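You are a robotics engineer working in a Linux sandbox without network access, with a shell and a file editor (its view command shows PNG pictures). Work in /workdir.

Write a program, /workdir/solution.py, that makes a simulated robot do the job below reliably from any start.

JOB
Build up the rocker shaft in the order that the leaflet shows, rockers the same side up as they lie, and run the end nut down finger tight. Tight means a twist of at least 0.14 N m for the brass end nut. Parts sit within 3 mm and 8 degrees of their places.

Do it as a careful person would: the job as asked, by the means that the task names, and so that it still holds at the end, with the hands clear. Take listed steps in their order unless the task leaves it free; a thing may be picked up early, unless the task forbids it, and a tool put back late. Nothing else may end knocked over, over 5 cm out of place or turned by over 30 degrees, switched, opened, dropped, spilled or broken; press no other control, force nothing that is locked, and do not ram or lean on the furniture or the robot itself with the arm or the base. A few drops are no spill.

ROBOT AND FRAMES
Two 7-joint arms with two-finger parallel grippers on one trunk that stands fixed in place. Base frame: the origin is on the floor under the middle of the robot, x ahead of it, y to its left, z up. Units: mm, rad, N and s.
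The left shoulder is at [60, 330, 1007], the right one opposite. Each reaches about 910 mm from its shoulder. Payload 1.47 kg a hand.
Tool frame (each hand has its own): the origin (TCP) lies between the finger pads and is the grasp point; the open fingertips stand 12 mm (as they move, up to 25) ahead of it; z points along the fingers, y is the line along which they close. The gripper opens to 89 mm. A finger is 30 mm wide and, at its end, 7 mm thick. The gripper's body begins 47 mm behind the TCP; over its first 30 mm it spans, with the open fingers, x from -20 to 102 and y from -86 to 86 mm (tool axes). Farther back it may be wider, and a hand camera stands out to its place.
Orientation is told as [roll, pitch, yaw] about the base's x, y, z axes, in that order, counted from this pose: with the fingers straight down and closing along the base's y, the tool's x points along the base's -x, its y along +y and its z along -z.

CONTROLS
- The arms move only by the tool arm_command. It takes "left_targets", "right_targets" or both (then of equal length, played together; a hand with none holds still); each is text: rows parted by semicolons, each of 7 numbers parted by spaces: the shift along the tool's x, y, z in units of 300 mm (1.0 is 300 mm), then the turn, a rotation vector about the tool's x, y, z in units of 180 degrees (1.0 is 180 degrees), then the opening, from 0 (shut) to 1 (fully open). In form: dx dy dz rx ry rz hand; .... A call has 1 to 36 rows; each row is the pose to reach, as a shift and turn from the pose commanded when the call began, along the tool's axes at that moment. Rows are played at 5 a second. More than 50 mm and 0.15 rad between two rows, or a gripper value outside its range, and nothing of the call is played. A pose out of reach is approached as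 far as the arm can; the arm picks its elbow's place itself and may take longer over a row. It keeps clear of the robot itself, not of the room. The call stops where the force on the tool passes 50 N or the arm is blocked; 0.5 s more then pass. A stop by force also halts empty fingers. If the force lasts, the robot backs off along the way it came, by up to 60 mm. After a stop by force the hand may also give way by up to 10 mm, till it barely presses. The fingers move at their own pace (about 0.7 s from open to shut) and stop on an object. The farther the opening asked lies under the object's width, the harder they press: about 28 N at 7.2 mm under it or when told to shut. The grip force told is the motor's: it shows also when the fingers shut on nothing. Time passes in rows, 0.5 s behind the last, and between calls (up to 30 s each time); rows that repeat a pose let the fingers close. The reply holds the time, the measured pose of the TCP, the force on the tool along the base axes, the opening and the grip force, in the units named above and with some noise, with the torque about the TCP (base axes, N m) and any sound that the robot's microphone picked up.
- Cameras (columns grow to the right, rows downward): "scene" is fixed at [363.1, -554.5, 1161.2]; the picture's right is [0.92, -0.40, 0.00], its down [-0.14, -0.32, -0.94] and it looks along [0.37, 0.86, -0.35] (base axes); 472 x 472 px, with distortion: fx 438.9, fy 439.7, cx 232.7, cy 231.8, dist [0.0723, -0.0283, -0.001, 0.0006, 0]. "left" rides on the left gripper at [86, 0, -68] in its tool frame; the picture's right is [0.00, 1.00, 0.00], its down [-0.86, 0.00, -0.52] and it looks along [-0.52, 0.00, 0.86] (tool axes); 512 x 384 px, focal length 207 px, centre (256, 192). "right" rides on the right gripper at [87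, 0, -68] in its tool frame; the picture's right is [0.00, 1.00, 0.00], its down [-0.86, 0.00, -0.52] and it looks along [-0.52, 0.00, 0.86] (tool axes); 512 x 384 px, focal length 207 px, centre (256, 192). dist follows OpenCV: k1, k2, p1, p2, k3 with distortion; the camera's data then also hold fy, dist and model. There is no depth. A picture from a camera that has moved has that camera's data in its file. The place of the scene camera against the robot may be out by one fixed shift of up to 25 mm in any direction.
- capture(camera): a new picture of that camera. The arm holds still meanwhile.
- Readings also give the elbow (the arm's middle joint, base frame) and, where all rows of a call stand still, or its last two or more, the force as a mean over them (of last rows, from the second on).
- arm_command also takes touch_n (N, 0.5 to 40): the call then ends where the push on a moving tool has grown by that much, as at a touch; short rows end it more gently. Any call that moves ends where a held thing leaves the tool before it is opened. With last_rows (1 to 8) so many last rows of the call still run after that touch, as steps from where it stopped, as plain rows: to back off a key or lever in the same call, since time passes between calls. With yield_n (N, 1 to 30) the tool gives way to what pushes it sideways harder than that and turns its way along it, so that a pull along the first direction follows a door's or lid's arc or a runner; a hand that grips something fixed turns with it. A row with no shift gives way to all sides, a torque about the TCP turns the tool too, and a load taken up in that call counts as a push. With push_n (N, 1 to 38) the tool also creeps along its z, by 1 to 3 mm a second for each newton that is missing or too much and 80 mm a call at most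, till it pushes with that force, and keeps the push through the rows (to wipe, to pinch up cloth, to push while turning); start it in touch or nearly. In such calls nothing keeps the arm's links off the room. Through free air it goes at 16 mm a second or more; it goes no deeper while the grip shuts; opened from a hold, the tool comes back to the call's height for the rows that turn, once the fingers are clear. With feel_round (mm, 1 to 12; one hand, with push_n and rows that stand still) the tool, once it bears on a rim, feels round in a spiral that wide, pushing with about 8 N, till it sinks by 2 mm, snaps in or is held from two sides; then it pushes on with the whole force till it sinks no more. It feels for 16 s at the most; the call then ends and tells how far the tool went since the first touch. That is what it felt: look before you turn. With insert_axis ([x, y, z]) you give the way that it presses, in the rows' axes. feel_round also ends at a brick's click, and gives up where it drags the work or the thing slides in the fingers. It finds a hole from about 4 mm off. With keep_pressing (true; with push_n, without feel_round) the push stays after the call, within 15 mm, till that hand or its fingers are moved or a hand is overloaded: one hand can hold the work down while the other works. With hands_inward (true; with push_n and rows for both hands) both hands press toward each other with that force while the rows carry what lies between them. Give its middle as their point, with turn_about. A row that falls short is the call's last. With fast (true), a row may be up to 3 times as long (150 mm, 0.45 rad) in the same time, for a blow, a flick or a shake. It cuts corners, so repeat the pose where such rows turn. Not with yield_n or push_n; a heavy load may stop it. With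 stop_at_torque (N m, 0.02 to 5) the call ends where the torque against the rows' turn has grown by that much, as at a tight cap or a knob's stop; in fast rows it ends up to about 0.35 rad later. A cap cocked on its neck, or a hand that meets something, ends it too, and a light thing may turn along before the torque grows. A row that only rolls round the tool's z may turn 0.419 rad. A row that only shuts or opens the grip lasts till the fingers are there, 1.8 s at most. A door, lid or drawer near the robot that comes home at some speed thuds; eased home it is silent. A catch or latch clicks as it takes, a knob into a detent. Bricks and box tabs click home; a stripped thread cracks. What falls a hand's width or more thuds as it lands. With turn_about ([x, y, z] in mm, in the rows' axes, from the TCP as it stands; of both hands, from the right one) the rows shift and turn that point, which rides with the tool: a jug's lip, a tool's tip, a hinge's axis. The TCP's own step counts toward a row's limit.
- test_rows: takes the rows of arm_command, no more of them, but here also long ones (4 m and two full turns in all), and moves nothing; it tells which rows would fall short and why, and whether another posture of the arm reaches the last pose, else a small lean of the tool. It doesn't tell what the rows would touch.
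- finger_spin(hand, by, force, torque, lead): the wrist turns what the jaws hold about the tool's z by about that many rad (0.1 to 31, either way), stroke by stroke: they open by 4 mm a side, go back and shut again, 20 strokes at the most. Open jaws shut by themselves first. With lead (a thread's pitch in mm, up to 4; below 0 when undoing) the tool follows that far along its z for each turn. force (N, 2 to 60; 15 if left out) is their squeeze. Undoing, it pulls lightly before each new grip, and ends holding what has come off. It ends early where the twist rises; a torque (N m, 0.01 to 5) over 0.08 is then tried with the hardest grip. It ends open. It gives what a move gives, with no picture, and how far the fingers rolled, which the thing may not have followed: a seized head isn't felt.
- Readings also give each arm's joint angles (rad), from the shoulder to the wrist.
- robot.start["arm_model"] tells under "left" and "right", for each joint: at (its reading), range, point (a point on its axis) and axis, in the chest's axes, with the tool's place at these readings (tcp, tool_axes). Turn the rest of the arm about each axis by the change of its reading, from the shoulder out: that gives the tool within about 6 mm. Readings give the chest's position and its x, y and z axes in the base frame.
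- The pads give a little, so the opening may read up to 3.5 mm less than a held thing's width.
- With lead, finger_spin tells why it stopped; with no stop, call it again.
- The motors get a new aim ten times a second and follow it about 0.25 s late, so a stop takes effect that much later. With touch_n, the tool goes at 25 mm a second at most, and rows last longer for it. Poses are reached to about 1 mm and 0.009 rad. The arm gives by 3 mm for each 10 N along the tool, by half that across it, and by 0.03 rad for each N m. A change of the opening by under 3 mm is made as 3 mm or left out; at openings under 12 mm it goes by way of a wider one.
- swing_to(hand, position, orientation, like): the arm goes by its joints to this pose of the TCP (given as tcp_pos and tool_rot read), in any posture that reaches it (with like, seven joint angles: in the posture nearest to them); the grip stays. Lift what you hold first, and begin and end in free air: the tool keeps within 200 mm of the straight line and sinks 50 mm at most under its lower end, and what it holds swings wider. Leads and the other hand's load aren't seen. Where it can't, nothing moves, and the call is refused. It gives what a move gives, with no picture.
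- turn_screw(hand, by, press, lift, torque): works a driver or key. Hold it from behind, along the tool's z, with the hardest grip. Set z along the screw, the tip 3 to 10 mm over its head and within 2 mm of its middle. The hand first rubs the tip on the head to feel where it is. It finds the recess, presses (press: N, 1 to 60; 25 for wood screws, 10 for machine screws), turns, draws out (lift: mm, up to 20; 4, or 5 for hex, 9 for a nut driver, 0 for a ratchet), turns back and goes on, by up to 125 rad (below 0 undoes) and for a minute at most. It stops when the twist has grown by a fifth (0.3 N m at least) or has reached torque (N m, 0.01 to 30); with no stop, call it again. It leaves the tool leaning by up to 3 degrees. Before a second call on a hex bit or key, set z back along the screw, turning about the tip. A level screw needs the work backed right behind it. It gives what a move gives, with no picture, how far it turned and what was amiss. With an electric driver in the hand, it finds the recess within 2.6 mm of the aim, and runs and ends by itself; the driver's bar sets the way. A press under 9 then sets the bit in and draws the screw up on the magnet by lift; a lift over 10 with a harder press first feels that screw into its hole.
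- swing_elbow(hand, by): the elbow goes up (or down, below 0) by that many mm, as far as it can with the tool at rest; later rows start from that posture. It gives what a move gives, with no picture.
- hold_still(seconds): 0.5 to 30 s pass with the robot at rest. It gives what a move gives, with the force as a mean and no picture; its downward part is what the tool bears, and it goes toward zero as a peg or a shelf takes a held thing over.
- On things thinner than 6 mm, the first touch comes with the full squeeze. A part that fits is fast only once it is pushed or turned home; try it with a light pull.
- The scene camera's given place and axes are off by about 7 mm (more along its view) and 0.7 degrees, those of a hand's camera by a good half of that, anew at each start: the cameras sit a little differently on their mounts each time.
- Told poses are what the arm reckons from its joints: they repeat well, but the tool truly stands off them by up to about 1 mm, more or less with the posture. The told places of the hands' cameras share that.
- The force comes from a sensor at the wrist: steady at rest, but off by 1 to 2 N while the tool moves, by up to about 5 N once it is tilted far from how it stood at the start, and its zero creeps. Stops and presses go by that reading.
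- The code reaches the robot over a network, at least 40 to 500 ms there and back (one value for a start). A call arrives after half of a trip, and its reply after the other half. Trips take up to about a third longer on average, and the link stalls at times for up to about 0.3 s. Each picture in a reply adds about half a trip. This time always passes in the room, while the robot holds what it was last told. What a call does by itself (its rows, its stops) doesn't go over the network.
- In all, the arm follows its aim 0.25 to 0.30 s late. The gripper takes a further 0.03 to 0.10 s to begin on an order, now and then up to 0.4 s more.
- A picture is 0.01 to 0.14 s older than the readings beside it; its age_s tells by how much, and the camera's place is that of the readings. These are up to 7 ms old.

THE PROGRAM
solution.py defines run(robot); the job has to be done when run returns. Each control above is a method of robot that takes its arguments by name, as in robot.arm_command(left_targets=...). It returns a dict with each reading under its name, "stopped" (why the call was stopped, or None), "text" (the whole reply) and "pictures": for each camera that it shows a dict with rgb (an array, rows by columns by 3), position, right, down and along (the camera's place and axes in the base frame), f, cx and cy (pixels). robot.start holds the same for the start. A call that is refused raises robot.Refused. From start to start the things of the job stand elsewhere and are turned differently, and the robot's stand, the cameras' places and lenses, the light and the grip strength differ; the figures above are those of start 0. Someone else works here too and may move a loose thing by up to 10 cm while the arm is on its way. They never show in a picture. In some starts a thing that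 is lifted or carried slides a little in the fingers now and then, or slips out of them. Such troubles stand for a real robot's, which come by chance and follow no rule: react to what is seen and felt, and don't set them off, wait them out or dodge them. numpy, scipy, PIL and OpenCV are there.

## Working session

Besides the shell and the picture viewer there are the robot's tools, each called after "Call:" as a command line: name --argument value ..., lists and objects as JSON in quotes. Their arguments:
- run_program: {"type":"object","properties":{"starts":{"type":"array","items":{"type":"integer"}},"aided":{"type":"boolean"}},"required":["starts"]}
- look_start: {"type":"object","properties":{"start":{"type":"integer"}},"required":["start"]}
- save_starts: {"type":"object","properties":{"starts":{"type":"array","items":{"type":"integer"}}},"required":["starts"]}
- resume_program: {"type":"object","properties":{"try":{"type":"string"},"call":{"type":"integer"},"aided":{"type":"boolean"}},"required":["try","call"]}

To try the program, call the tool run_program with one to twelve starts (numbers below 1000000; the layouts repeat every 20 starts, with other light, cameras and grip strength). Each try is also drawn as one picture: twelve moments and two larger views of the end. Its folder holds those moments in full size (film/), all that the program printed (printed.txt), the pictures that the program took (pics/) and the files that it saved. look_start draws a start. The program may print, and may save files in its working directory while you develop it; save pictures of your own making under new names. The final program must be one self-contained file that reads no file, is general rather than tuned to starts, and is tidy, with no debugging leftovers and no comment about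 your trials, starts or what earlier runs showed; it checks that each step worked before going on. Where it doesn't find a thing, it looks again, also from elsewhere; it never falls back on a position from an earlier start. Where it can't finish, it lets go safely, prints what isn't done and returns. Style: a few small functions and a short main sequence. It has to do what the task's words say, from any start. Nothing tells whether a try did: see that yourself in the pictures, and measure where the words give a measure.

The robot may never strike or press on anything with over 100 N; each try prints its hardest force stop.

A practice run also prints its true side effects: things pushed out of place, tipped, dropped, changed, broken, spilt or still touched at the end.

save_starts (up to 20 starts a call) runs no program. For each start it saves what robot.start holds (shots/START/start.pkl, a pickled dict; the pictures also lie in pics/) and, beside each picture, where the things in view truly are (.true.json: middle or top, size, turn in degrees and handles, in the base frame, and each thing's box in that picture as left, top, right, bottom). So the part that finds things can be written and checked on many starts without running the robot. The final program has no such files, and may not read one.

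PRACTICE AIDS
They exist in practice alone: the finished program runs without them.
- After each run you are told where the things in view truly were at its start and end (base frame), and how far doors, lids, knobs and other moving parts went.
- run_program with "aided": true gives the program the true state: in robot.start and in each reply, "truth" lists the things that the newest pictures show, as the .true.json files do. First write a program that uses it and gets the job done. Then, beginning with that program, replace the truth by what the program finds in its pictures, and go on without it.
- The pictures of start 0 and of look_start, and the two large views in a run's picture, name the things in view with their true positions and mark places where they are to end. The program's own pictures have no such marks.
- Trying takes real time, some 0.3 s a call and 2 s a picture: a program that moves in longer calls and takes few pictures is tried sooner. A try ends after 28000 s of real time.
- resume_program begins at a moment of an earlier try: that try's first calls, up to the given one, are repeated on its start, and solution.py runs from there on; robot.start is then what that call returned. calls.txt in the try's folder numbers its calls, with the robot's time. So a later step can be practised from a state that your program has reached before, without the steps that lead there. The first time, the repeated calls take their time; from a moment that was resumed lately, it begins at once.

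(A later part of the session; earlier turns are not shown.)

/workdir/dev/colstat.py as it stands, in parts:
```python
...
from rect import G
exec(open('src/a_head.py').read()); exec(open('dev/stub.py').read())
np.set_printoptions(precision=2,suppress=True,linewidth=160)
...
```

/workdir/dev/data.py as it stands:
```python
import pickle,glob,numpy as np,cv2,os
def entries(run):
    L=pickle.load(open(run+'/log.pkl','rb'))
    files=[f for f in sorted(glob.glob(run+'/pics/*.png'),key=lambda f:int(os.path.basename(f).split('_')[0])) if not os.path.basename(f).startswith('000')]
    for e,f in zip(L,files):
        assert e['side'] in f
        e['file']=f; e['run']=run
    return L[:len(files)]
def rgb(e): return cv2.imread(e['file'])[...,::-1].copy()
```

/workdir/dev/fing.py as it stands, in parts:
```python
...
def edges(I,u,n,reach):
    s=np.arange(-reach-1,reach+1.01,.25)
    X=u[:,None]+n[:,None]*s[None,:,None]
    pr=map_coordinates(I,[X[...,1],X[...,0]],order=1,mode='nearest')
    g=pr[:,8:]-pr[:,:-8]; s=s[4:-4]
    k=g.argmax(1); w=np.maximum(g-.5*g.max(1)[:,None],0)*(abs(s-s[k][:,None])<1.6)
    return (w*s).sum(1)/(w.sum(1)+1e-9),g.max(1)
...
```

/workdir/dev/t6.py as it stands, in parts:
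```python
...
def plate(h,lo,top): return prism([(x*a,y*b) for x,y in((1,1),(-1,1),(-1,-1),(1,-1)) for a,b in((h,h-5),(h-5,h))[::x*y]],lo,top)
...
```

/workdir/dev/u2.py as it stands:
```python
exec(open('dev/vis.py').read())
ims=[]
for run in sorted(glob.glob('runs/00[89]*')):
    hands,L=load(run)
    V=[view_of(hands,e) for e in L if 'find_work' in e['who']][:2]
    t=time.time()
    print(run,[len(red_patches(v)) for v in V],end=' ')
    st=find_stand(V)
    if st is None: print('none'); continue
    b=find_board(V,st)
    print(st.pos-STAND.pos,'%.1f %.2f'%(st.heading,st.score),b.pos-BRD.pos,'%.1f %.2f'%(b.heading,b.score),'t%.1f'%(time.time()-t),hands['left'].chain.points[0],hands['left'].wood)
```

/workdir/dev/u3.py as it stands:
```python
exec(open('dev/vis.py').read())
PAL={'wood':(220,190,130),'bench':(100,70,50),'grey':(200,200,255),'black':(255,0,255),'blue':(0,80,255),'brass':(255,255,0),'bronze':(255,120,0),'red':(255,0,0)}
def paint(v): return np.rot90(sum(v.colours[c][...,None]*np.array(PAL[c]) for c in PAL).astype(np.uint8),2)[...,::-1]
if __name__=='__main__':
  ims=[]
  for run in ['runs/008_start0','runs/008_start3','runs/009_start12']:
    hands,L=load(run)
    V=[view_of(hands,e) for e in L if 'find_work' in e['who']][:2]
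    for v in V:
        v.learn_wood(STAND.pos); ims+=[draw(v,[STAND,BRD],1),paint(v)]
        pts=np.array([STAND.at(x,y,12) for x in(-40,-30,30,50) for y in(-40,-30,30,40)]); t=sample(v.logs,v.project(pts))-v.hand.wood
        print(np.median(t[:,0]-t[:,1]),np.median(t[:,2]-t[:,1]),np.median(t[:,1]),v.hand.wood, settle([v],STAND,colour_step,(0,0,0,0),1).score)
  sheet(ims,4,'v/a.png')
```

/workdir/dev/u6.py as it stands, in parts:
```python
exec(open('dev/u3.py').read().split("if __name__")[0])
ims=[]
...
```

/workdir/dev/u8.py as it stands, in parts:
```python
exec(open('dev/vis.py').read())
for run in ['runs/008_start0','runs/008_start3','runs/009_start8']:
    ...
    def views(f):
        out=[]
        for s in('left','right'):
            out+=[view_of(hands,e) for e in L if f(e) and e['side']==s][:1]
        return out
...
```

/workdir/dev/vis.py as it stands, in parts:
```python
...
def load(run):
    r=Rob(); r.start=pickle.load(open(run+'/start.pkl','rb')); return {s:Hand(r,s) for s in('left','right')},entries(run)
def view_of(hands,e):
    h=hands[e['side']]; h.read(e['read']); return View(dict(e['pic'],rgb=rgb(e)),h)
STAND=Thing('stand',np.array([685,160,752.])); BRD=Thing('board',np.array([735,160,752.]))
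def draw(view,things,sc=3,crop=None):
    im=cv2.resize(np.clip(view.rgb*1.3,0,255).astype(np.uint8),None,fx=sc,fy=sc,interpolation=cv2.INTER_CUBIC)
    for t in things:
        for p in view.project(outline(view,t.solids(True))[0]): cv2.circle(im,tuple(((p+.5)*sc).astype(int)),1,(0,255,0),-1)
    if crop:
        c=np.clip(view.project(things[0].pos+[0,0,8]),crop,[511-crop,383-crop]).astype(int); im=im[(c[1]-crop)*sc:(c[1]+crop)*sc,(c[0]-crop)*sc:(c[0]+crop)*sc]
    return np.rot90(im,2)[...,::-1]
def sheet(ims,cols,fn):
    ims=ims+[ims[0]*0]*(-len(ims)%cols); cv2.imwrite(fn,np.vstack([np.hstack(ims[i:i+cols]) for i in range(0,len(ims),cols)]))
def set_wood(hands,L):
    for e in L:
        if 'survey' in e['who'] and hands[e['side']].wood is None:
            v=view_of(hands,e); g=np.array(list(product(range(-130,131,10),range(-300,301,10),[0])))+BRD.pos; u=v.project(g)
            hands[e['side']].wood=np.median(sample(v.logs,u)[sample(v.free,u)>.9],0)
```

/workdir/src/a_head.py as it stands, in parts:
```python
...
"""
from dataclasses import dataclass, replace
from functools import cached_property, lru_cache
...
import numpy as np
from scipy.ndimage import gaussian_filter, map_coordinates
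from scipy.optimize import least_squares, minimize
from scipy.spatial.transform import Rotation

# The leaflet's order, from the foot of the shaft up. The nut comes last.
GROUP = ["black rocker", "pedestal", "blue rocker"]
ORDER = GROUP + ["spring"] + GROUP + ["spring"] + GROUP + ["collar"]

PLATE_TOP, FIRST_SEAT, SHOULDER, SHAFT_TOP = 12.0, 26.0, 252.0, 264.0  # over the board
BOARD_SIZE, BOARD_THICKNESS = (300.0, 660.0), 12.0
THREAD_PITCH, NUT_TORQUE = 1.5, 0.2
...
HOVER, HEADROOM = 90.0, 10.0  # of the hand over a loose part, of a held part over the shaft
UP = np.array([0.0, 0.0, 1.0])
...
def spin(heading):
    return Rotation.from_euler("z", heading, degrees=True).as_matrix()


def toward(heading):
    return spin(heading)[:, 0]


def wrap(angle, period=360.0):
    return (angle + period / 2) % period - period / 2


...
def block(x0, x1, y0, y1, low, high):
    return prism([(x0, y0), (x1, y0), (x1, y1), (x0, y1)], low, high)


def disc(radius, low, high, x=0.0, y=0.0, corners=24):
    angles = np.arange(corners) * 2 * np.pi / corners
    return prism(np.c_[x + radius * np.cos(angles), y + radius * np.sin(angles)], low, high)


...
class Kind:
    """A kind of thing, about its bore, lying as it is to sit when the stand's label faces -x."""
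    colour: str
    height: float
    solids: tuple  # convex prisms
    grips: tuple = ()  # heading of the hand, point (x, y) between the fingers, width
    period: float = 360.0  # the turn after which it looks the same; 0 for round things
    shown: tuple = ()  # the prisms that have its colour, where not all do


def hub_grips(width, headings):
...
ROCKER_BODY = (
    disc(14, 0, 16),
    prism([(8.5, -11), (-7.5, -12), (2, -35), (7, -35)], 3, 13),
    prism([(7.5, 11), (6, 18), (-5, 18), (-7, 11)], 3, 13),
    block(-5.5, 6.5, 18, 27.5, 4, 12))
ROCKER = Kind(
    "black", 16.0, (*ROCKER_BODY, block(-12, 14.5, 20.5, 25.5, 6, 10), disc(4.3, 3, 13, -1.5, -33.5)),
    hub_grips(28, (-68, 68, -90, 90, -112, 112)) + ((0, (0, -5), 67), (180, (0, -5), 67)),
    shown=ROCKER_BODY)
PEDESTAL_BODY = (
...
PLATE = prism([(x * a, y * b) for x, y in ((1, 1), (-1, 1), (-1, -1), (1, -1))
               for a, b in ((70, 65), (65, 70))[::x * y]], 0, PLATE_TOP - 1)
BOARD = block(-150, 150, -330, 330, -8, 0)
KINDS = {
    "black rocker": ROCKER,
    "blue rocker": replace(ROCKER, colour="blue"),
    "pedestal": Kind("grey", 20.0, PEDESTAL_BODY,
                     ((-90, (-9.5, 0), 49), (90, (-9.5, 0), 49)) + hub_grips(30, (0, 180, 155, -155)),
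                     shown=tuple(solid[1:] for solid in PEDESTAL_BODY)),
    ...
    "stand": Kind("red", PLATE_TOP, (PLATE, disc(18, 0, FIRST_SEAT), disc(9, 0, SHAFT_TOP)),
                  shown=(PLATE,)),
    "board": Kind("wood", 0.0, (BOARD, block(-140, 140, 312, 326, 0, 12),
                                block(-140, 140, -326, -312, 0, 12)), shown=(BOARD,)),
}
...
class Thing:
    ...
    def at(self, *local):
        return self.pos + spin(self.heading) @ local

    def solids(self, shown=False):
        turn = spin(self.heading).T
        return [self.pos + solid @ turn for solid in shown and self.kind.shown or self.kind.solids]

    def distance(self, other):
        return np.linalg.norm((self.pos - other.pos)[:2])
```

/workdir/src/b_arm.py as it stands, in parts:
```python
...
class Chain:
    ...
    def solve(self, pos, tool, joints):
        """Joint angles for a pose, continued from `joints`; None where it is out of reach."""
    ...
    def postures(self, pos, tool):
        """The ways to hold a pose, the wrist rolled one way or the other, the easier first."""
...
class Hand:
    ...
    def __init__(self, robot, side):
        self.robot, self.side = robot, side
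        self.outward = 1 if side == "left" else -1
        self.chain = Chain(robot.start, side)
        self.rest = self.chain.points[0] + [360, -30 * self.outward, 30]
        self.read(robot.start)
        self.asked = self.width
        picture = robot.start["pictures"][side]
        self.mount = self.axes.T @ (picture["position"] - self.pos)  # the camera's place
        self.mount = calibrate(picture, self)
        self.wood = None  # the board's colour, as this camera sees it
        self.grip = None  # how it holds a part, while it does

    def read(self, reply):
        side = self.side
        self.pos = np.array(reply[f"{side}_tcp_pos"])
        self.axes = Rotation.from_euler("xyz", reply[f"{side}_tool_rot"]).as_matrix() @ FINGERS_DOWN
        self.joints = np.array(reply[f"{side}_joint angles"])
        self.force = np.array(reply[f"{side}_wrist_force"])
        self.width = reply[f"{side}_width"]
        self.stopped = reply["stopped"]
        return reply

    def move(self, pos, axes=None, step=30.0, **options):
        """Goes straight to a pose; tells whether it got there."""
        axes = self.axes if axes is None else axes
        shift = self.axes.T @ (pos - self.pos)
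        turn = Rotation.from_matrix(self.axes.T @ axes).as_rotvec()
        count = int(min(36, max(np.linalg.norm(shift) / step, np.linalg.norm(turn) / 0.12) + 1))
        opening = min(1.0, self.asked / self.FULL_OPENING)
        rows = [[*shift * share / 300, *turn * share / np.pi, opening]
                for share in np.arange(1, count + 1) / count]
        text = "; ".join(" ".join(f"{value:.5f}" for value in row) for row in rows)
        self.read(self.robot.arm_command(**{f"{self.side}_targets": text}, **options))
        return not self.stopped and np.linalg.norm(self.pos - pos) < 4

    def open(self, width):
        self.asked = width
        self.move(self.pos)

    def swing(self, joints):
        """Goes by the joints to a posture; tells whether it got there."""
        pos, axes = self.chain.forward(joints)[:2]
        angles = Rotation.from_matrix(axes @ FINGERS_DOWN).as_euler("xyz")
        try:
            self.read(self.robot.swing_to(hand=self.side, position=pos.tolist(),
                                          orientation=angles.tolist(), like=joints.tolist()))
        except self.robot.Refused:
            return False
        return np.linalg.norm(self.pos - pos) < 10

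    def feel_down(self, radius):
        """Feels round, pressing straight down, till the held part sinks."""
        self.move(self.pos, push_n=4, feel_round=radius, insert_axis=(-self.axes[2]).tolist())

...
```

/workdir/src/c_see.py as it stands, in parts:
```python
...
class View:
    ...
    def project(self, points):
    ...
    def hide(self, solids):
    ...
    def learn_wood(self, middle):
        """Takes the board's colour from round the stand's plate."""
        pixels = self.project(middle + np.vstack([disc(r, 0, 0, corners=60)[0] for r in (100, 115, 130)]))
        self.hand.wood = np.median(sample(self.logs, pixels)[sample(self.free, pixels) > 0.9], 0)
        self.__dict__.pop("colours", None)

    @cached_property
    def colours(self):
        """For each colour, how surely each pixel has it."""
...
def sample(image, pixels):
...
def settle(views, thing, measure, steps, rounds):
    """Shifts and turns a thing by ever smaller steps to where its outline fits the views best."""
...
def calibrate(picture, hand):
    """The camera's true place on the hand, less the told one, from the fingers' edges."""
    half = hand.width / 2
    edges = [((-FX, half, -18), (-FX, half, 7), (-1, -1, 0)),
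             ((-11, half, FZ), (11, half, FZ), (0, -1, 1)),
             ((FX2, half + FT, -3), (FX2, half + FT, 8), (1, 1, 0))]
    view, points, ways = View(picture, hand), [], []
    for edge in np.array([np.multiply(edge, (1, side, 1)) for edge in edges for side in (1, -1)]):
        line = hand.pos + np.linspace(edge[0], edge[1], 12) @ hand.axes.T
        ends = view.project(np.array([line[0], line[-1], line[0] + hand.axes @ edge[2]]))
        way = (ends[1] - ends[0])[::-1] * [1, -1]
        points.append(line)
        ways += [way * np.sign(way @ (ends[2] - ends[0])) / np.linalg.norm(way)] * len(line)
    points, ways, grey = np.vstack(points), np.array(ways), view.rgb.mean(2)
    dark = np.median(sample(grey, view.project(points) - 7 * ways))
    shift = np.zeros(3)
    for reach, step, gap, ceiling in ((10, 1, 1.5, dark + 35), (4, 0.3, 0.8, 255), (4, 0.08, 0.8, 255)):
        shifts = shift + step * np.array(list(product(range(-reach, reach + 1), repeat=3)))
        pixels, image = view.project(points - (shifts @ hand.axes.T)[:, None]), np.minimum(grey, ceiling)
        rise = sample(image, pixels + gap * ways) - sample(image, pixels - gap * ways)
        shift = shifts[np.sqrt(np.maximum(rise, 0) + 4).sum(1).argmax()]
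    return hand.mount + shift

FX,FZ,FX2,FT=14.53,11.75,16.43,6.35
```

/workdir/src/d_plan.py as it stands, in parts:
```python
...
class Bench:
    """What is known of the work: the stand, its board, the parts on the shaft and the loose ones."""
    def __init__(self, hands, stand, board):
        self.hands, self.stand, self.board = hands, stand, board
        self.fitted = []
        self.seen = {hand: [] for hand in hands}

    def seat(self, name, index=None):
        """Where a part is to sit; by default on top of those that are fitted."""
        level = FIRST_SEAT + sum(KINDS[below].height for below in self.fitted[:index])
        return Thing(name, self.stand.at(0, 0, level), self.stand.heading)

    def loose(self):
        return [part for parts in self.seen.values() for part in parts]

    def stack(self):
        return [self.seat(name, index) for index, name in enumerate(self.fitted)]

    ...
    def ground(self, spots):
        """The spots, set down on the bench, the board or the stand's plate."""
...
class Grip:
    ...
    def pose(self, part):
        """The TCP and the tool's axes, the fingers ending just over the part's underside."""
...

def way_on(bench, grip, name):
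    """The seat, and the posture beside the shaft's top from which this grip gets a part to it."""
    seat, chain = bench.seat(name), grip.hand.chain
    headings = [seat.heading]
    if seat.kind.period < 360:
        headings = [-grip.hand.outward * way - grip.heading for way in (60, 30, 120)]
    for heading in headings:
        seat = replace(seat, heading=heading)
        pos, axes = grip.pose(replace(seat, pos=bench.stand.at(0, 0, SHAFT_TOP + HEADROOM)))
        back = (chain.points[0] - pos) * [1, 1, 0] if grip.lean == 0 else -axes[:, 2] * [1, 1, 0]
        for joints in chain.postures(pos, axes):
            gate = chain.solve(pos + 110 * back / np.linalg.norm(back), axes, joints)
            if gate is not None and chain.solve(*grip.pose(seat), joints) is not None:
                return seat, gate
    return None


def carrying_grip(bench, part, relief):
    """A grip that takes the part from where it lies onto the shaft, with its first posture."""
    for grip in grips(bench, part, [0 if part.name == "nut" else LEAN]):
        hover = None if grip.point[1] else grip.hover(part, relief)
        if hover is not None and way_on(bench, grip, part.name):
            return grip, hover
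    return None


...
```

```bash
cd /workdir; python - <<'EOF'
s=open('src/a_head.py').read()
s=s.replace("12.0, 26.0, 252.0, 264.0","12.0, 26.0, 254.0, 264.0")
s=s.replace("BOARD_SIZE, BOARD_THICKNESS = (300.0, 660.0), 12.0","BOARD_THICKNESS = 12.0")
s=s.replace("""    shown: tuple = ()  # the prisms that have its colour, where not all do
""","""    shown: tuple = ()  # the prisms that have its colour, where not all do
    match: float = 0.42  # the least score at which it counts as seen
""")
s=s.replace("    shown=ROCKER_BODY)","    shown=ROCKER_BODY, match=0.2)")
s=s.replace('replace(ROCKER, colour="blue")','replace(ROCKER, colour="blue", match=0.42)')
s=s.replace("""                  shown=(PLATE,)),""","""                  period=90, shown=(PLATE,), match=0.22),""")
s=s.replace("""block(-140, 140, -326, -312, 0, 12)), shown=(BOARD,)),""","""block(-140, 140, -326, -312, 0, 12)), period=180, shown=(BOARD,)),""")
open('src/a_head.py','w').write(s)

s=open('src/b_arm.py').read()
s=s.replace("""        self.stopped = reply["stopped"]
""","""        self.stopped = reply["stopped"]
        self.commanded = self.pos, self.axes
""")
s=s.replace("""        axes = self.axes if axes is None else axes
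        shift = self.axes.T @ (pos - self.pos)
        turn = Rotation.from_matrix(self.axes.T @ axes).as_rotvec()
""","""        start, frame = self.commanded
        pos, axes = start if pos is None else pos, frame if axes is None else axes
        shift, turn = frame.T @ (pos - start), Rotation.from_matrix(frame.T @ axes).as_rotvec()
""")
s=s.replace("def move(self, pos, axes=None,","def move(self, pos=None, axes=None,")
s=s.replace("""        return not self.stopped and np.linalg.norm(self.pos - pos) < 4

    def open(self, width):
        self.asked = width
        self.move(self.pos)
""","""        return self.arrived(pos, axes)

    def arrived(self, pos, axes):
        miss = np.linalg.norm(self.pos - pos)
        if not self.stopped and miss < 2:
            self.commanded = pos, axes
        return not self.stopped and miss < 6

    def open(self, width):
        if width != self.asked:
            self.asked = width
            self.move()
""")
s=s.replace("""        return np.linalg.norm(self.pos - pos) < 10
""","""        return self.arrived(pos, axes)
""")
s=s.replace("self.move(self.pos, push_n=4,","self.move(push_n=4,")
s=s.replace("self.asked = self.width\n","self.asked = self.FULL_OPENING\n")
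open('src/b_arm.py','w').write(s)

s=open('src/c_see.py').read()
s=s.replace('''    edges = [((-FX, half, -18), (-FX, half, 7), (-1, -1, 0)),
             ((-11, half, FZ), (11, half, FZ), (0, -1, 1)),
             ((FX2, half + FT, -3), (FX2, half + FT, 8), (1, 1, 0))]
''','''    edges = [((-14.53, half, -18), (-14.53, half, 7), (-1, -1, 0)),  # two ends and the way out
             ((-11, half, 11.75), (11, half, 11.75), (0, -1, 1)),
             ((16.43, half + 6.35, -3), (16.43, half + 6.35, 8), (1, 1, 0))]
''').replace("\nFX,FZ,FX2,FT=14.53,11.75,16.43,6.35\n","\n\n").replace('''"""The camera's true place on the hand, less the told one, from the fingers' edges."""''','''"""The camera's true place on the hand, from the edges of the open fingers."""''')
open('src/c_see.py','w').write(s)

s=open('src/d_plan.py').read()
s=s.replace("""        self.seen = {hand: [] for hand in hands}
""","""        self.seen = {hand: [] for hand in hands}
        self.aims = {}  # for a hand and its lean: where it sees the shaft, from the stand's middle
""")
s=s.replace('''        return Thing(name, self.stand.at(0, 0, level), self.stand.heading)

    def loose(self):
        return [part for parts in self.seen.values() for part in parts]
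''','''        return Thing(name, self.stand.at(0, 0, SHOULDER if name == "nut" else level), self.stand.heading)

    def loose(self):
        """The parts that were seen lying about, no more of a kind than are still to be fitted."""
        left, parts = Counter(ORDER) - Counter(self.fitted), []
        for part in sorted(sum(self.seen.values(), []), key=lambda part: -part.score):
            if left[part.name] > 0 and all(part.distance(other) > 22 for other in parts):
                left[part.name] -= 1
                parts.append(part)
        return parts
''')
a=s.index("def way_on("); b=s.index("def carrying_grip")
s=s[:a]+'''def gate_to(bench, grip, seat):
    """The posture beside the shaft's end from which a grip gets to a seat; None if there is none."""
    chain = grip.hand.chain
    pos, axes = grip.pose(bench.over_shaft(seat))
    back = (chain.points[0] - pos if grip.lean == 0 else -axes[:, 2]) * [1, 1, 0]
    for joints in chain.postures(pos, axes):
        gate = chain.solve(pos + 110 * back / np.linalg.norm(back), axes, joints)
        if gate is not None and chain.solve(*grip.pose(seat), joints) is not None:
            return gate
    return None


def seat_for(bench, grip, name):
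    """The next seat, turned to suit the hand where the part is round; None if it is out of reach."""
    seats = [bench.seat(name)]
    if KINDS[name].period < 360:
        seats = [replace(seats[0], heading=-grip.hand.outward * way - grip.heading) for way in (60, 30, 120)]
    return next((seat for seat in seats if gate_to(bench, grip, seat) is not None), None)


'''+s[b:]
s=s.replace("way_on(bench, grip, part.name)","seat_for(bench, grip, part.name)")
s=s.replace('''    def stack(self):''','''    def over_shaft(self, seat):
        return replace(seat, pos=np.r_[seat.pos[:2], self.stand.pos[2] + SHAFT_TOP + HEADROOM])

    def stack(self):''')
open('src/d_plan.py','w').write(s)

s=open('src/a_head.py').read()
s=s.replace("from dataclasses","from collections import Counter\nfrom dataclasses")
s=s.replace("from scipy.ndimage import gaussian_filter, map_coordinates\nfrom scipy.optimize import least_squares, minimize\n","from scipy.ndimage import gaussian_filter\n")
s=s.replace("shaft up. The nut comes last.","shaft up.").replace('GROUP + ["collar"]','GROUP + ["collar", "nut"]')
open('src/a_head.py','w').write(s)
EOF
cat > src/c2_find.py <<'EOF'
def best_fit(views, guesses, steps=(2, 2, 0, 4)):
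    """The guess that fits the thing's colour best, set onto the edges in the views."""
    rough = max((settle(views, guess, colour_step, steps, 3) for guess in guesses),
                key=lambda thing: thing.score)
    fine = settle(views, rough, edge_step, np.multiply(steps, 0.4), 4)
    return settle(views, fine, colour_step, (0, 0, 0, 0), 1)


@lru_cache
def templates(name, cell):
    """For each heading, weights that are high on a thing's footprint and low round it."""
    found = {}
    for heading in range(0, int(KINDS[name].period) or 1, 15):
        mask = np.zeros((57, 57), np.uint8)
        for solid in Thing(name, np.zeros(3), heading).solids(shown=True):
            cv2.fillConvexPoly(mask, np.round(solid[0, :, :2] / cell + 28).astype(np.int32), 1)
        ring = cv2.dilate(mask, np.ones((9, 9))) - cv2.dilate(mask, np.ones((3, 3)))
        found[heading] = np.float32(mask / mask.sum() - ring / ring.sum())
    return found


def grid_round(middle, reach, cell):
    ticks = np.arange(-reach, reach + 1, cell)
    return middle + np.dstack(np.meshgrid(ticks, ticks, 0.0))


def search(view, name, spots, count=1):
    """Things of a kind on a square grid of spots, from the likeliest few places."""
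    kind, cell = KINDS[name], spots[0, 1, 0] - spots[0, 0, 0]
    colour = sample(view.colours[kind.colour] * view.free, view.project(spots + kind.height / 2 * UP))
    weights = templates(name, round(cell))
    scores = np.array([cv2.filter2D(colour, -1, image) for image in weights.values()])
    best, found = scores.max(0), []
    while len(found) < count and best.max() > 0.15:
        row, column = np.unravel_index(best.argmax(), best.shape)
        cv2.circle(best, (int(column), int(row)), 11, 0, -1)
        heading = list(weights)[scores[:, row, column].argmax()]
        guesses = [Thing(name, spots[row, column], heading + turn)
                   for turn in ((0, 180) if kind.period == 360 else (0,))]
        found.append(best_fit([view], guesses, (cell, cell, 0, 4)))
    return [thing for thing in found if thing.score > kind.match]


def red_patches(view):
    """The ways from the camera to the larger red patches in its picture."""
    red = (view.logs[..., 0] - view.logs[..., 1:].max(2) > 0.42) & (view.free > 0)
    red = cv2.morphologyEx(red.astype(np.uint8), cv2.MORPH_CLOSE, np.ones((7, 7)))
    stats, middles = cv2.connectedComponentsWithStats(red)[2:]
    rays = [view.axes @ np.r_[middle - view.centre, view.focal]
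            for middle in middles[1:][stats[1:, cv2.CC_STAT_AREA] > 150]]
    return [ray / np.linalg.norm(ray) for ray in rays]


def find_stand(views):
    """The stand, from its red plate in two pictures; the label on the plate tells its heading."""
    def label_brightness(stand):
        label = np.array([stand.at(x, y, PLATE_TOP) for x in (-58, -52) for y in range(-30, 31, 5)])
        return sum(sample(view.logs, view.project(label)).mean() for view in views)

    stands = []
    for rays in product(*map(red_patches, views)):
        ranges = np.linalg.lstsq(np.c_[rays[0], -rays[1]], views[1].eye - views[0].eye, rcond=None)[0]
        a, b = (view.eye + ray * length for view, ray, length in zip(views, rays, ranges))
        pos = (a + b) / 2 - PLATE_TOP * UP
        if np.linalg.norm(a - b) < 30 and 150 < min(ranges) and max(ranges) < 1100:
            if all(view.learn_wood(pos) for view in views):
                guesses = [Thing("stand", pos, heading) for heading in range(0, 90, 15)]
                stands.append(best_fit(views, guesses, (5, 5, 5, 4)))
    stand = max(stands, key=lambda thing: thing.score, default=None)
    if stand and stand.score > stand.kind.match and all(view.learn_wood(stand.pos) for view in views):
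        return max((replace(stand, heading=wrap(stand.heading + turn)) for turn in (0, 90, 180, 270)),
                   key=label_brightness)
    return None


def find_board(views, stand):
    """The board under the stand, its x axis pointing away from the robot."""
    boards = [board for view in views for board in search(view, "board", grid_round(stand.pos, 600, 15))]
    if not boards:
        return None
    board = best_fit(views, boards, (4, 4, 0, 1))
    return replace(board, heading=wrap(board.heading, 180))


def find_parts(view, bench):
    """The loose parts on and round the board."""
    view.hide(bench.stand.solids()[1:] + [solid for part in bench.stack() for solid in part.solids()])
    spots = bench.ground(grid_round(bench.board.pos, 440, 2))
    x, y = ((spots - bench.board.pos) @ spin(bench.board.heading))[..., :2].transpose(2, 0, 1)
    spots[(x < -260) | (x > 190), 2] = 1e5
    return [part for name in sorted(set(ORDER) - set()) for part in search(view, name, spots, 5)]


def locate(view, part):
    """A part as a close view shows it; None if it is not where it was, or is something else."""
    names = [name for name in KINDS if KINDS[name].colour == part.kind.colour]
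    found = [thing for name in names for thing in search(view, name, grid_round(part.pos, 60, 2), 3)]
    best = max((thing for thing in found if thing.distance(part) < 12),
               key=lambda thing: thing.score, default=None)
    if best is None or best.name != part.name:
        return None
    turn = wrap(best.heading - part.heading, part.kind.period) if part.kind.period else 0.0
    return replace(best, heading=part.heading + turn) if abs(turn) < 12 else None


def read_seat(view, bench, seat):
    """The part as it sits at this seat on the shaft; None if it is not there."""
    rest = bench.stand.pos[2] + SHAFT_TOP - seat.pos[2]
    if rest > seat.kind.height:
        view.hide([seat.pos + disc(9, seat.kind.height, rest)])
    guesses = [replace(seat, heading=seat.heading + turn)
               for turn in range(0, int(seat.kind.period) or 1, 15)]
    part = best_fit([view], guesses, (1.5, 1.5, 0, 4))
    return part if part.score > 0.8 * seat.kind.match else None
EOF
python - <<'EOF'
s=open('/workdir/src/c_see.py').read()
s=s.replace('''        self.hand.wood = np.median(sample(self.logs, pixels)[sample(self.free, pixels) > 0.9], 0)
        self.__dict__.pop("colours", None)
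''','''        logs = sample(self.logs, pixels)[sample(self.free, pixels) > 0.9]
        if len(logs) > 40:
            self.hand.wood = np.median(logs, 0)
            self.__dict__.pop("colours", None)
        return len(logs) > 40
''').replace('''"""Takes the board's colour from round the stand's plate."""''','''"""Takes the board's colour from round the stand's plate; tells whether that is in sight."""''')
open('/workdir/src/c_see.py','w').write(s)
s=open('/workdir/src/a_head.py').read()
s=s.replace("period=180, shown=(BOARD,)),","period=180, shown=(BOARD,), match=0.15),")
open('/workdir/src/a_head.py','w').write(s)
EOF
python dev/u2.py; python dev/u4.py runs/008_start0 runs/008_start3 runs/009_start8
```

```text
runs/008_start0 [5, 4] [ 4.11 -0.12 -1.62] 0.0 0.49 [  6.21 -10.82  -1.62] 0.3 0.45 t0.8 [  59.9  330.  1007. ] [5.16 5.03 4.71]
runs/008_start3 [4, 7] none
runs/009_start10 [6, 6] [ 0.48  3.04 -2.94] 0.0 0.36 [ 2.68 17.49 -2.94] 0.0 0.39 t1.7 [  60.   329.8 1007. ] [5.24 5.08 4.71]
runs/009_start11 [3, 5] [0.73 0.56 0.34] 0.2 0.31 [2.98 1.16 0.34] 0.0 0.40 t0.7 [  59.9  329.9 1007. ] [5.07 4.94 4.61]
runs/009_start12 [6, 4] [ 3.34 -1.8  -3.09] 0.0 0.26 [ 5.64 -6.85 -3.09] -0.2 0.36 t1.0 [  60.   329.9 1007. ] [5.41 5.22 4.82]
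runs/009_start13 [4, 6] [-8.26 -1.31 -2.96] 0.0 0.37 [ 6.19  2.79 -2.96] 0.0 0.24 t1.2 [  59.9  330.  1006.9] [5.29 5.16 4.87]
runs/009_start6 [5, 4] [ 1.25 -1.12  0.31] 0.6 0.40 [ 3.6  -0.17  0.31] 0.5 0.42 t0.4 [  59.9  329.9 1007.1] [5.39 5.26 5.  ]
runs/009_start7 [5, 6] [ 0.13 -2.9   1.39] -0.2 0.36 [ 2.58 -1.85  1.39] 0.0 0.41 t0.9 [  60.   330.  1006.8] [5.19 5.05 4.72]
runs/009_start8 [3, 7] [-1.09 -0.47 -0.7 ] -0.2 0.34 [ 4.46 -0.67 -0.7 ] 0.3 0.34 t1.0 [  60.1  330.1 1007.1] [4.83 4.71 4.48]
runs/009_start9 [5, 4] [ 4.06 -0.92  0.76] -0.2 0.33 [ 5.81 -8.32  0.76] -0.2 0.35 t1.1 [  60.  330. 1007.] [5.14 4.99 4.7 ]
MISSED runs/008_start0 30 black rocker [690.31 410.81 752.  ]
MISSED runs/008_start3 12 black rocker [620.53 415.08 752.  ]
MISSED runs/008_start3 30 black rocker [690.31 409.81 752.  ]
t 0.7682163715362549
blue rocker 42 score [0.67 0.72 0.77] d [1.66 3.07] h [0.5 1.  2.4]
spring 28 score [0.71 0.79 0.82] d [1.78 2.97] h [0. 0. 0.]
collar 23 score [0.85 0.85 0.9 ] d [2.33 3.97] h [0. 0. 0.]
nut 26 score [0.74 0.75 0.77] d [1.99 4.  ] h [10. 10. 14.]
black rocker 41 score [0.48 0.49 0.53] d [2.26 3.74] h [0.4 1.  1.4]
pedestal 54 score [0.68 0.71 0.73] d [2.59 4.39] h [0.6 1.2 1.8]
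BAD ('nut', ('spring',)) 28 [(np.float64(0.7), 'start8', 76, [692.0, -14.0, 752.0]), (np.float64(0.68), 'start8', 6, [623.0, -16.0, 752.0])]
BAD ('spring', ('nut',)) 17 [(np.float64(0.51), 'start8', 6, [644.0, 38.0, 752.0]), (np.float64(0.48), 'start8', 232, [648.0, 35.0, 752.0])]
BAD ('black rocker', ()) 1 [(np.float64(0.21), 'start3', 68, [490.0, -132.0, 740.0])]
```

```bash
cd /workdir; python - <<'EOF'
s=open('/workdir/src/c2_find.py').read()
s=s.replace('''        guesses = [Thing(name, spots[row, column], heading + turn)
                   for turn in ((0, 180) if kind.period == 360 else (0,))]
''','''        guesses = [Thing(name, spots[row, column], heading + turn) for turn in {0, kind.period / 2}]
''').replace("set(ORDER) - set()","set(ORDER)")
open('/workdir/src/c2_find.py','w').write(s)
EOF
cat > dev/u9.py <<'EOF'
exec(open('dev/u3.py').read().split("if __name__")[0])
ims=[]
KINDS['black rocker']=replace(KINDS['black rocker'],match=0)
for run,n in (('runs/008_start0',30),('runs/008_start3',12)):
    hands,L=load(run); set_wood(hands,L); e=[e for e in L if e['n']==n][0]; v=view_of(hands,e)
    b=Bench(list(hands.values()),STAND,BRD); b.fitted=e['fitted']
    F=[f for f in find_parts(v,b) if f.name=='black rocker']; print([(f.pos,round(f.heading),round(f.score,2)) for f in F])
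    ims+=[draw(v,F,2),cv2.resize(paint(v),None,fx=2,fy=2,interpolation=0)]
sheet(ims,2,'v/a.png')
EOF
python dev/u9.py
```

```text
[(array([921.4, -52.9, 740. ]), 196, np.float64(0.23)), (array([912.5, -34.8, 740. ]), 230, np.float64(0.29)), (array([762.7, 417.7, 752. ]), -4, np.float64(0.54)), (array([926.3, -70.9, 740. ]), 172, np.float64(0.11)), (array([895.4, -26.4, 740. ]), 59, np.float64(0.35))]
[(array([763.5, 416.1, 752. ]), -4, np.float64(0.53)), (array([486.6, 335.4, 740. ]), 181, np.float64(0.15)), (array([496.2, 387.8, 740. ]), 45, np.float64(0.14)), (array([689.1, 410.8, 752. ]), 8, np.float64(0.52)), (array([481.7, 363. , 740. ]), 373, np.float64(0.11))]
```

View /workdir/v/a.png

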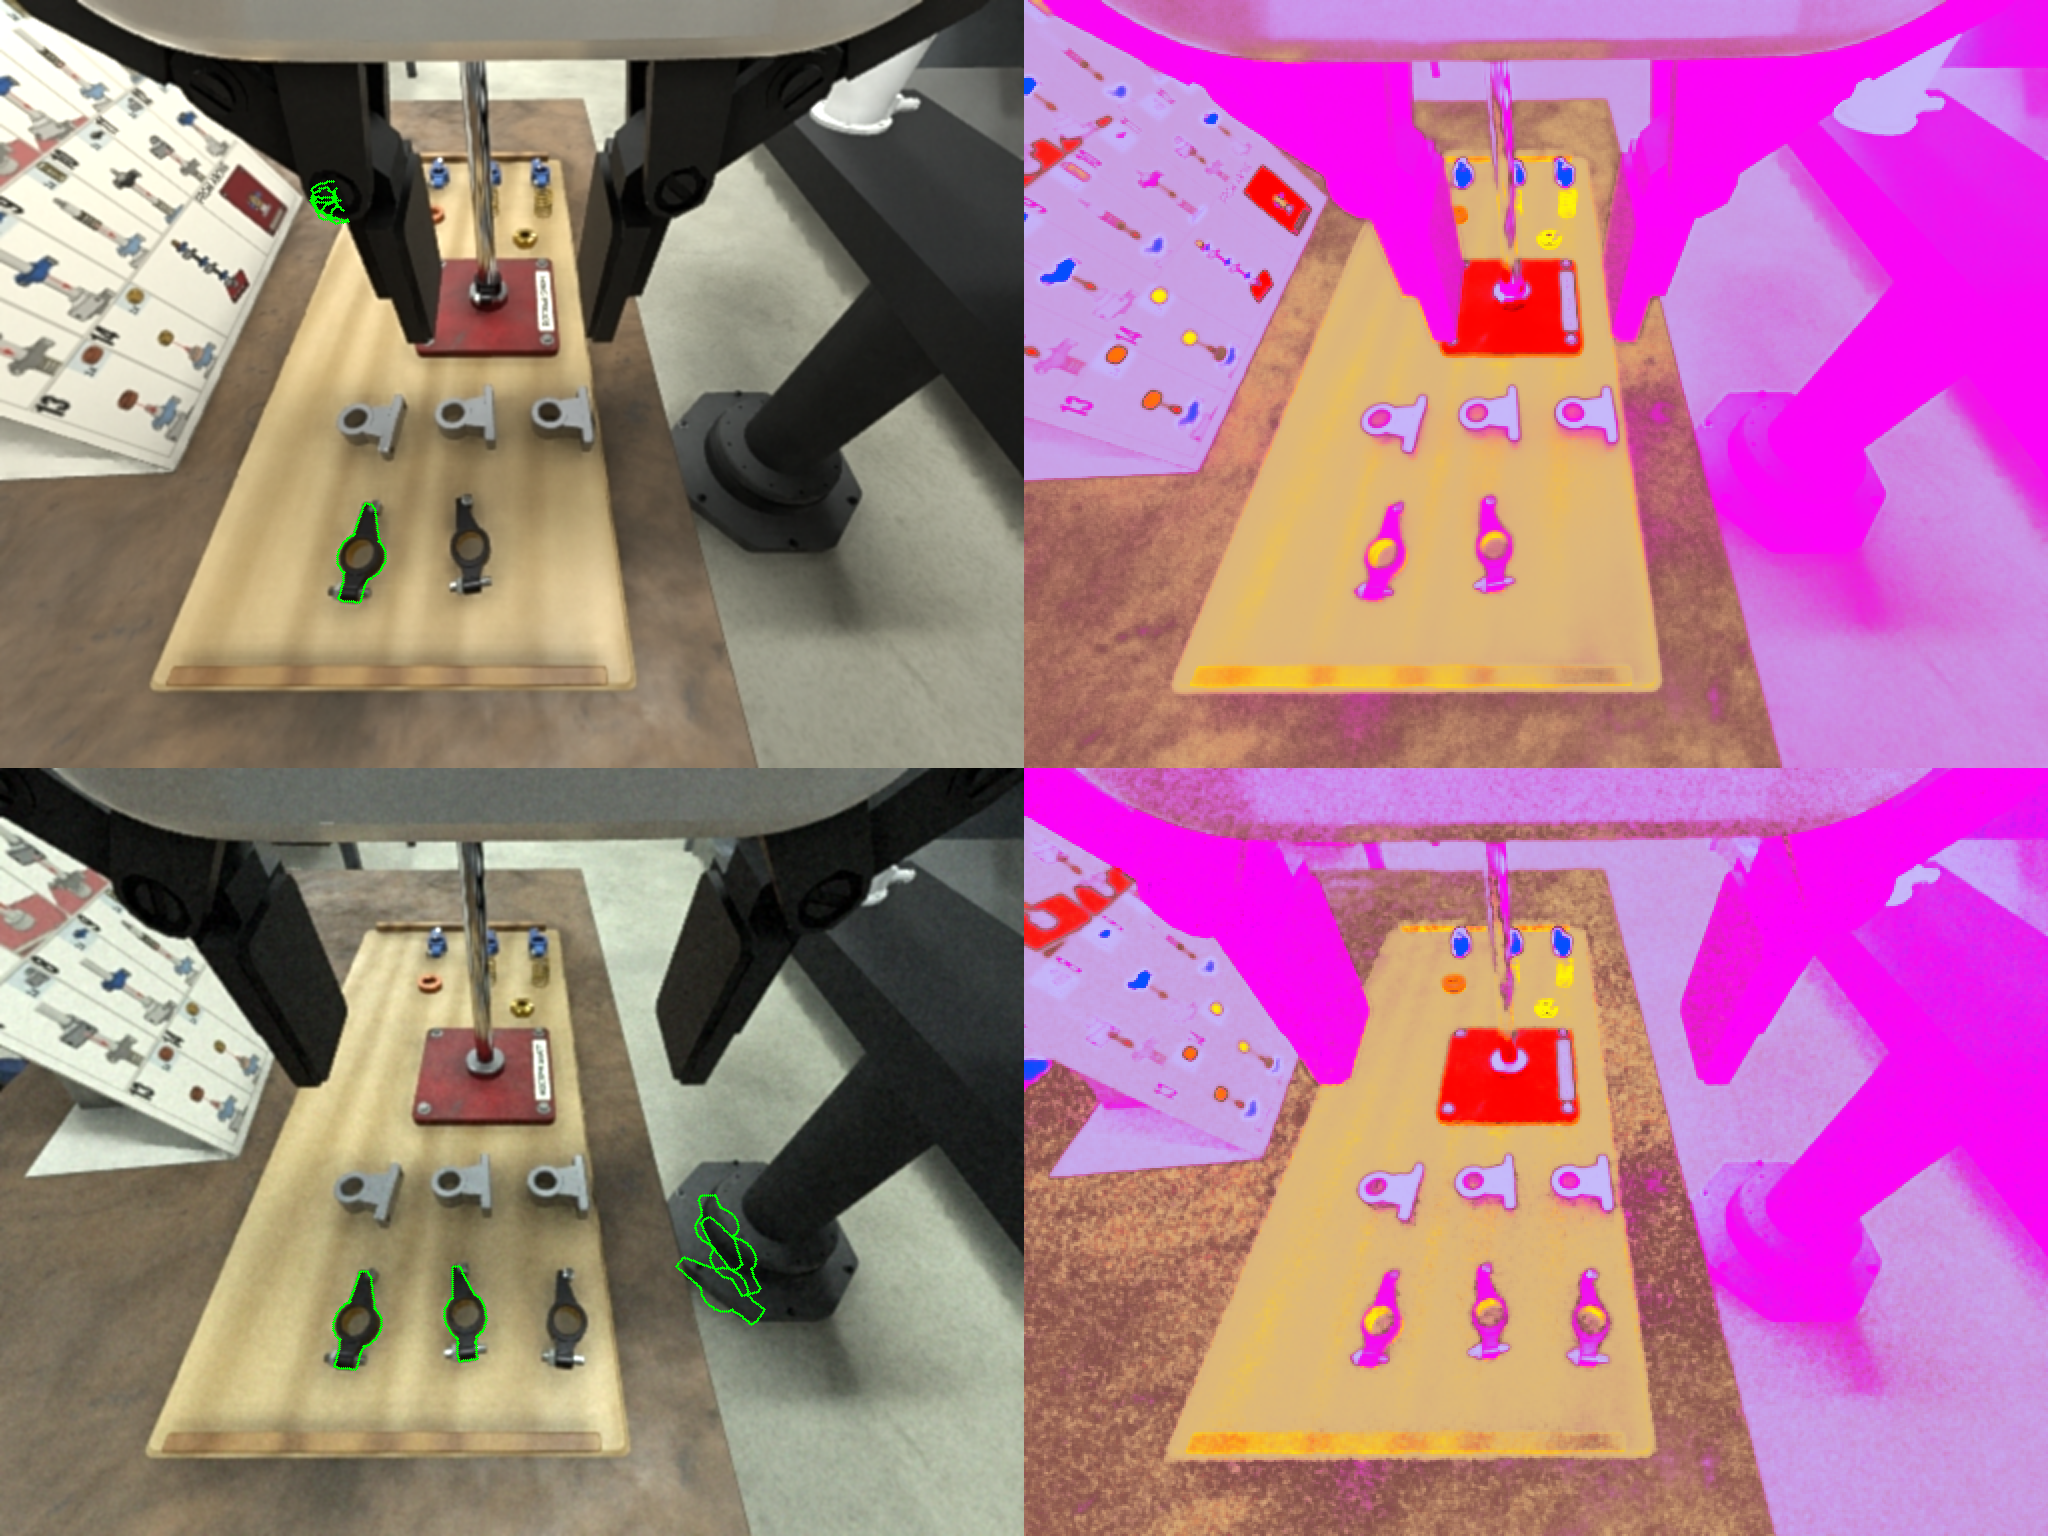

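```bash
cd /workdir; python - <<'EOF'
s=open('/workdir/src/c2_find.py').read()
s=s.replace('''        found[heading] = np.float32''','''        cv2.circle(mask, (28, 28), 7 // cell, 0, -1)
        found[heading] = np.float32''')
s=s.replace("def search(view, name, spots, count=1):","def search(view, name, spots, count=1, allowed=True):")
s=s.replace('''    colour = sample(view.colours[kind.colour] * view.free, view.project(spots + kind.height / 2 * UP))
    weights = templates(name, round(cell))
''','''    pixels = view.project(spots + kind.height / 2 * UP)
    colour, weights = sample(view.colours[kind.colour], pixels), templates(name, round(cell))
''')
s=s.replace("best, found = scores.max(0), []","best, found = scores.max(0) * sample(view.free, pixels) * allowed, []")
s=s.replace('''    x, y = ((spots - bench.board.pos) @ spin(bench.board.heading))[..., :2].transpose(2, 0, 1)
    spots[(x < -260) | (x > 190), 2] = 1e5
    return [part for name in sorted(set(ORDER)) for part in search(view, name, spots, 5)]
''','''    ahead = (spots - bench.board.pos) @ toward(bench.board.heading)
    return [part for name in sorted(set(ORDER))
            for part in search(view, name, spots, 8, (ahead > -260) & (ahead < 190))]
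''')
s=s.replace("board = best_fit(views, boards, (4, 4, 0, 1))","board = best_fit(views, boards, (8, 8, 0, 2))")
open('/workdir/src/c2_find.py','w').write(s)
s=open('/workdir/src/a_head.py').read()
s=s.replace("period=180, shown=(BOARD,), match=0.15),","period=180, match=0.15),")
open('/workdir/src/a_head.py','w').write(s)
EOF
python dev/u2.py; python dev/u4.py runs/008_start0 runs/008_start3 runs/009_start8
```

```text
runs/008_start0 [5, 4] [ 4.11 -0.12 -1.62] 0.0 0.49 [  6.26 -13.17  -1.62] 0.3 0.32 t0.8 [  59.9  330.  1007. ] [5.16 5.03 4.71]
runs/008_start3 [4, 7] none
runs/009_start10 [6, 6] [ 0.48  3.04 -2.94] 0.0 0.36 [ 2.58 36.84 -2.94] 0.0 0.28 t1.6 [  60.   329.8 1007. ] [5.24 5.08 4.71]
runs/009_start11 [3, 5] [0.73 0.56 0.34] 0.2 0.31 [ 3.23 14.81  0.34] 0.0 0.27 t0.6 [  59.9  329.9 1007. ] [5.07 4.94 4.61]
runs/009_start12 [6, 4] [ 3.34 -1.8  -3.09] 0.0 0.26 [ 5.39 -7.3  -3.09] -0.1 0.20 t0.9 [  60.   329.9 1007. ] [5.41 5.22 4.82]
runs/009_start13 [4, 6] [-8.26 -1.31 -2.96] 0.0 0.37 [-2.61 24.54 -2.96] 0.2 0.22 t1.1 [  59.9  330.  1006.9] [5.29 5.16 4.87]
runs/009_start6 [5, 4] [ 1.25 -1.12  0.31] 0.6 0.40 [ 3.4  23.68  0.31] 0.5 0.30 t0.4 [  59.9  329.9 1007.1] [5.39 5.26 5.  ]
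runs/009_start7 [5, 6] [ 0.13 -2.9   1.39] -0.2 0.36 [ 2.18 22.3   1.39] -0.1 0.31 t0.8 [  60.   330.  1006.8] [5.19 5.05 4.72]
runs/009_start8 [3, 7] [-1.09 -0.47 -0.7 ] -0.2 0.34 [  7.11 -10.77  -0.7 ] -0.4 0.17 t0.8 [  60.1  330.1 1007.1] [4.83 4.71 4.48]
runs/009_start9 [5, 4] [ 4.06 -0.92  0.76] -0.2 0.33 [  5.36 -12.57   0.76] -0.1 0.31 t1.0 [  60.  330. 1007.] [5.14 4.99 4.7 ]
t 0.8361859321594238
blue rocker 42 score [0.67 0.72 0.77] d [1.66 3.07] h [0.5 1.  2.4]
spring 28 score [0.71 0.79 0.82] d [1.78 2.97] h [0. 0. 0.]
collar 23 score [0.85 0.85 0.9 ] d [2.33 3.97] h [0. 0. 0.]
nut 26 score [0.76 0.77 0.79] d [1.97 3.92] h [0.4 1.6 2.6]
black rocker 44 score [0.46 0.49 0.53] d [2.26 3.74] h [0.4 1.  1.4]
pedestal 54 score [0.68 0.71 0.73] d [2.59 4.39] h [0.6 1.2 1.8]
BAD ('nut', ('spring',)) 29 [(np.float64(0.7), 'start8', 76, [692.0, -14.0, 752.0]), (np.float64(0.68), 'start8', 6, [623.0, -16.0, 752.0])]
BAD ('spring', ('nut',)) 16 [(np.float64(0.51), 'start8', 6, [644.0, 38.0, 752.0]), (np.float64(0.48), 'start8', 232, [648.0, 35.0, 752.0])]
BAD ('black rocker', ('black rocker',)) 3 [(np.float64(0.21), 'start8', 47, [691.0, 425.0, 752.0]), (np.float64(0.21), 'start8', 15, [693.0, 425.0, 752.0])]
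BAD ('black rocker', ()) 3 [(np.float64(0.21), 'start3', 10, [775.0, 383.0, 752.0]), (np.float64(0.2), 'start3', 68, [491.0, -127.0, 740.0])]
BAD ('black rocker', ('pedestal',)) 4 [(np.float64(0.24), 'start3', 10, [632.0, 307.0, 752.0]), (np.float64(0.22), 'start8', 17, [632.0, 308.0, 752.0])]
```

```bash
cd /workdir; python - <<'EOF'
s=open('/workdir/src/c2_find.py').read()
s=s.replace('''    board = best_fit(views, boards, (8, 8, 0, 2))
''','''    rough = best_fit(views, boards, (8, 8, 0, 2))
    board = max((settle(views, replace(rough, pos=rough.at(0, y, 0)), edge_step, (3, 3, 0, 0.3), 3)
                 for y in range(-36, 37, 12)), key=lambda thing: thing.score)
''')
open('/workdir/src/c2_find.py','w').write(s)
s=open('/workdir/src/a_head.py').read()
s=s.replace("period=180, match=0.15),","period=180, shown=(BOARD,), match=0.15),")
open('/workdir/src/a_head.py','w').write(s)
EOF
python dev/u2.py
```

```text
runs/008_start0 [5, 4] [ 4.11 -0.12 -1.62] 0.0 0.49 [ 6.26 -4.67 -1.62] 0.2 7.97 t0.7 [  59.9  330.  1007. ] [5.16 5.03 4.71]
runs/008_start3 [4, 7] none
runs/009_start10 [6, 6] [ 0.48  3.04 -2.94] 0.0 0.36 [ 2.58  1.49 -2.94] 0.0 6.99 t1.4 [  60.   329.8 1007. ] [5.24 5.08 4.71]
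runs/009_start11 [3, 5] [0.73 0.56 0.34] 0.2 0.31 [3.18 1.36 0.34] 0.0 6.53 t0.6 [  59.9  329.9 1007. ] [5.07 4.94 4.61]
runs/009_start12 [6, 4] [ 3.34 -1.8  -3.09] 0.0 0.26 [ 5.54  3.15 -3.09] -0.2 8.36 t0.8 [  60.   329.9 1007. ] [5.41 5.22 4.82]
runs/009_start13 [4, 6] [-8.26 -1.31 -2.96] 0.0 0.37 [ 6.17  3.09 -2.96] 0.0 6.40 t1.0 [  59.9  330.  1006.9] [5.29 5.16 4.87]
runs/009_start6 [5, 4] [ 1.25 -1.12  0.31] 0.6 0.40 [  3.7  -10.47   0.31] 0.5 7.66 t0.4 [  59.9  329.9 1007.1] [5.39 5.26 5.  ]
runs/009_start7 [5, 6] [ 0.13 -2.9   1.39] -0.2 0.36 [  2.58 -15.25   1.39] 0.1 6.77 t0.7 [  60.   330.  1006.8] [5.19 5.05 4.72]
runs/009_start8 [3, 7] [-1.09 -0.47 -0.7 ] -0.2 0.34 [ 7.06 -0.27 -0.7 ] -0.4 5.70 t0.8 [  60.1  330.1 1007.1] [4.83 4.71 4.48]
runs/009_start9 [5, 4] [ 4.06 -0.92  0.76] -0.2 0.33 [ 5.81 -8.32  0.76] -0.2 7.63 t1.0 [  60.  330. 1007.] [5.14 4.99 4.7 ]
```

```bash
cd /workdir; cat > dev/u10.py <<'EOF'
exec(open('dev/vis.py').read())
for run in ['runs/008_start0','runs/008_start3','runs/009_start8','runs/009_start10','runs/009_start11','runs/009_start12','runs/009_start13']:
    hands,L=load(run); set_wood(hands,L); out=[]
    for e in [e for e in L if 'survey' in e['who']][:6]:
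        v=view_of(hands,e)
        for dy in(-22,22):
            f=best_fit([v],[replace(BRD,pos=BRD.pos+[5,dy,0])],(4,8,0,.5)); out.append('%.0f,%.0f'%tuple((f.pos-BRD.pos)[:2]))
    print(run,out)
EOF
python dev/u10.py
```

```text
runs/008_start0 ['1,2', '0,16', '1,-16', '1,38', '1,-10', '1,18', '-6,-9', '-6,15', '0,2', '1,16', '-2,2', '-1,15']
runs/008_start3 ['-1,-16', '-0,11', '1,-12', '-2,16', '1,-12', '1,16', '-5,-12', '-5,16', '0,-15', '1,12', '-7,-30', '1,11']
runs/009_start8 ['2,-3', '2,-5', '2,0', '2,15', '3,0', '3,12', '-1,-5', '-1,18', '-7,-14', '1,20', '-1,-11', '-1,20']
runs/009_start10 ['-6,-18', '-6,10']
runs/009_start11 ['-1,-11', '-1,6']
runs/009_start12 ['-2,-15', '-5,10']
runs/009_start13 ['-2,-28', '-1,8']
```

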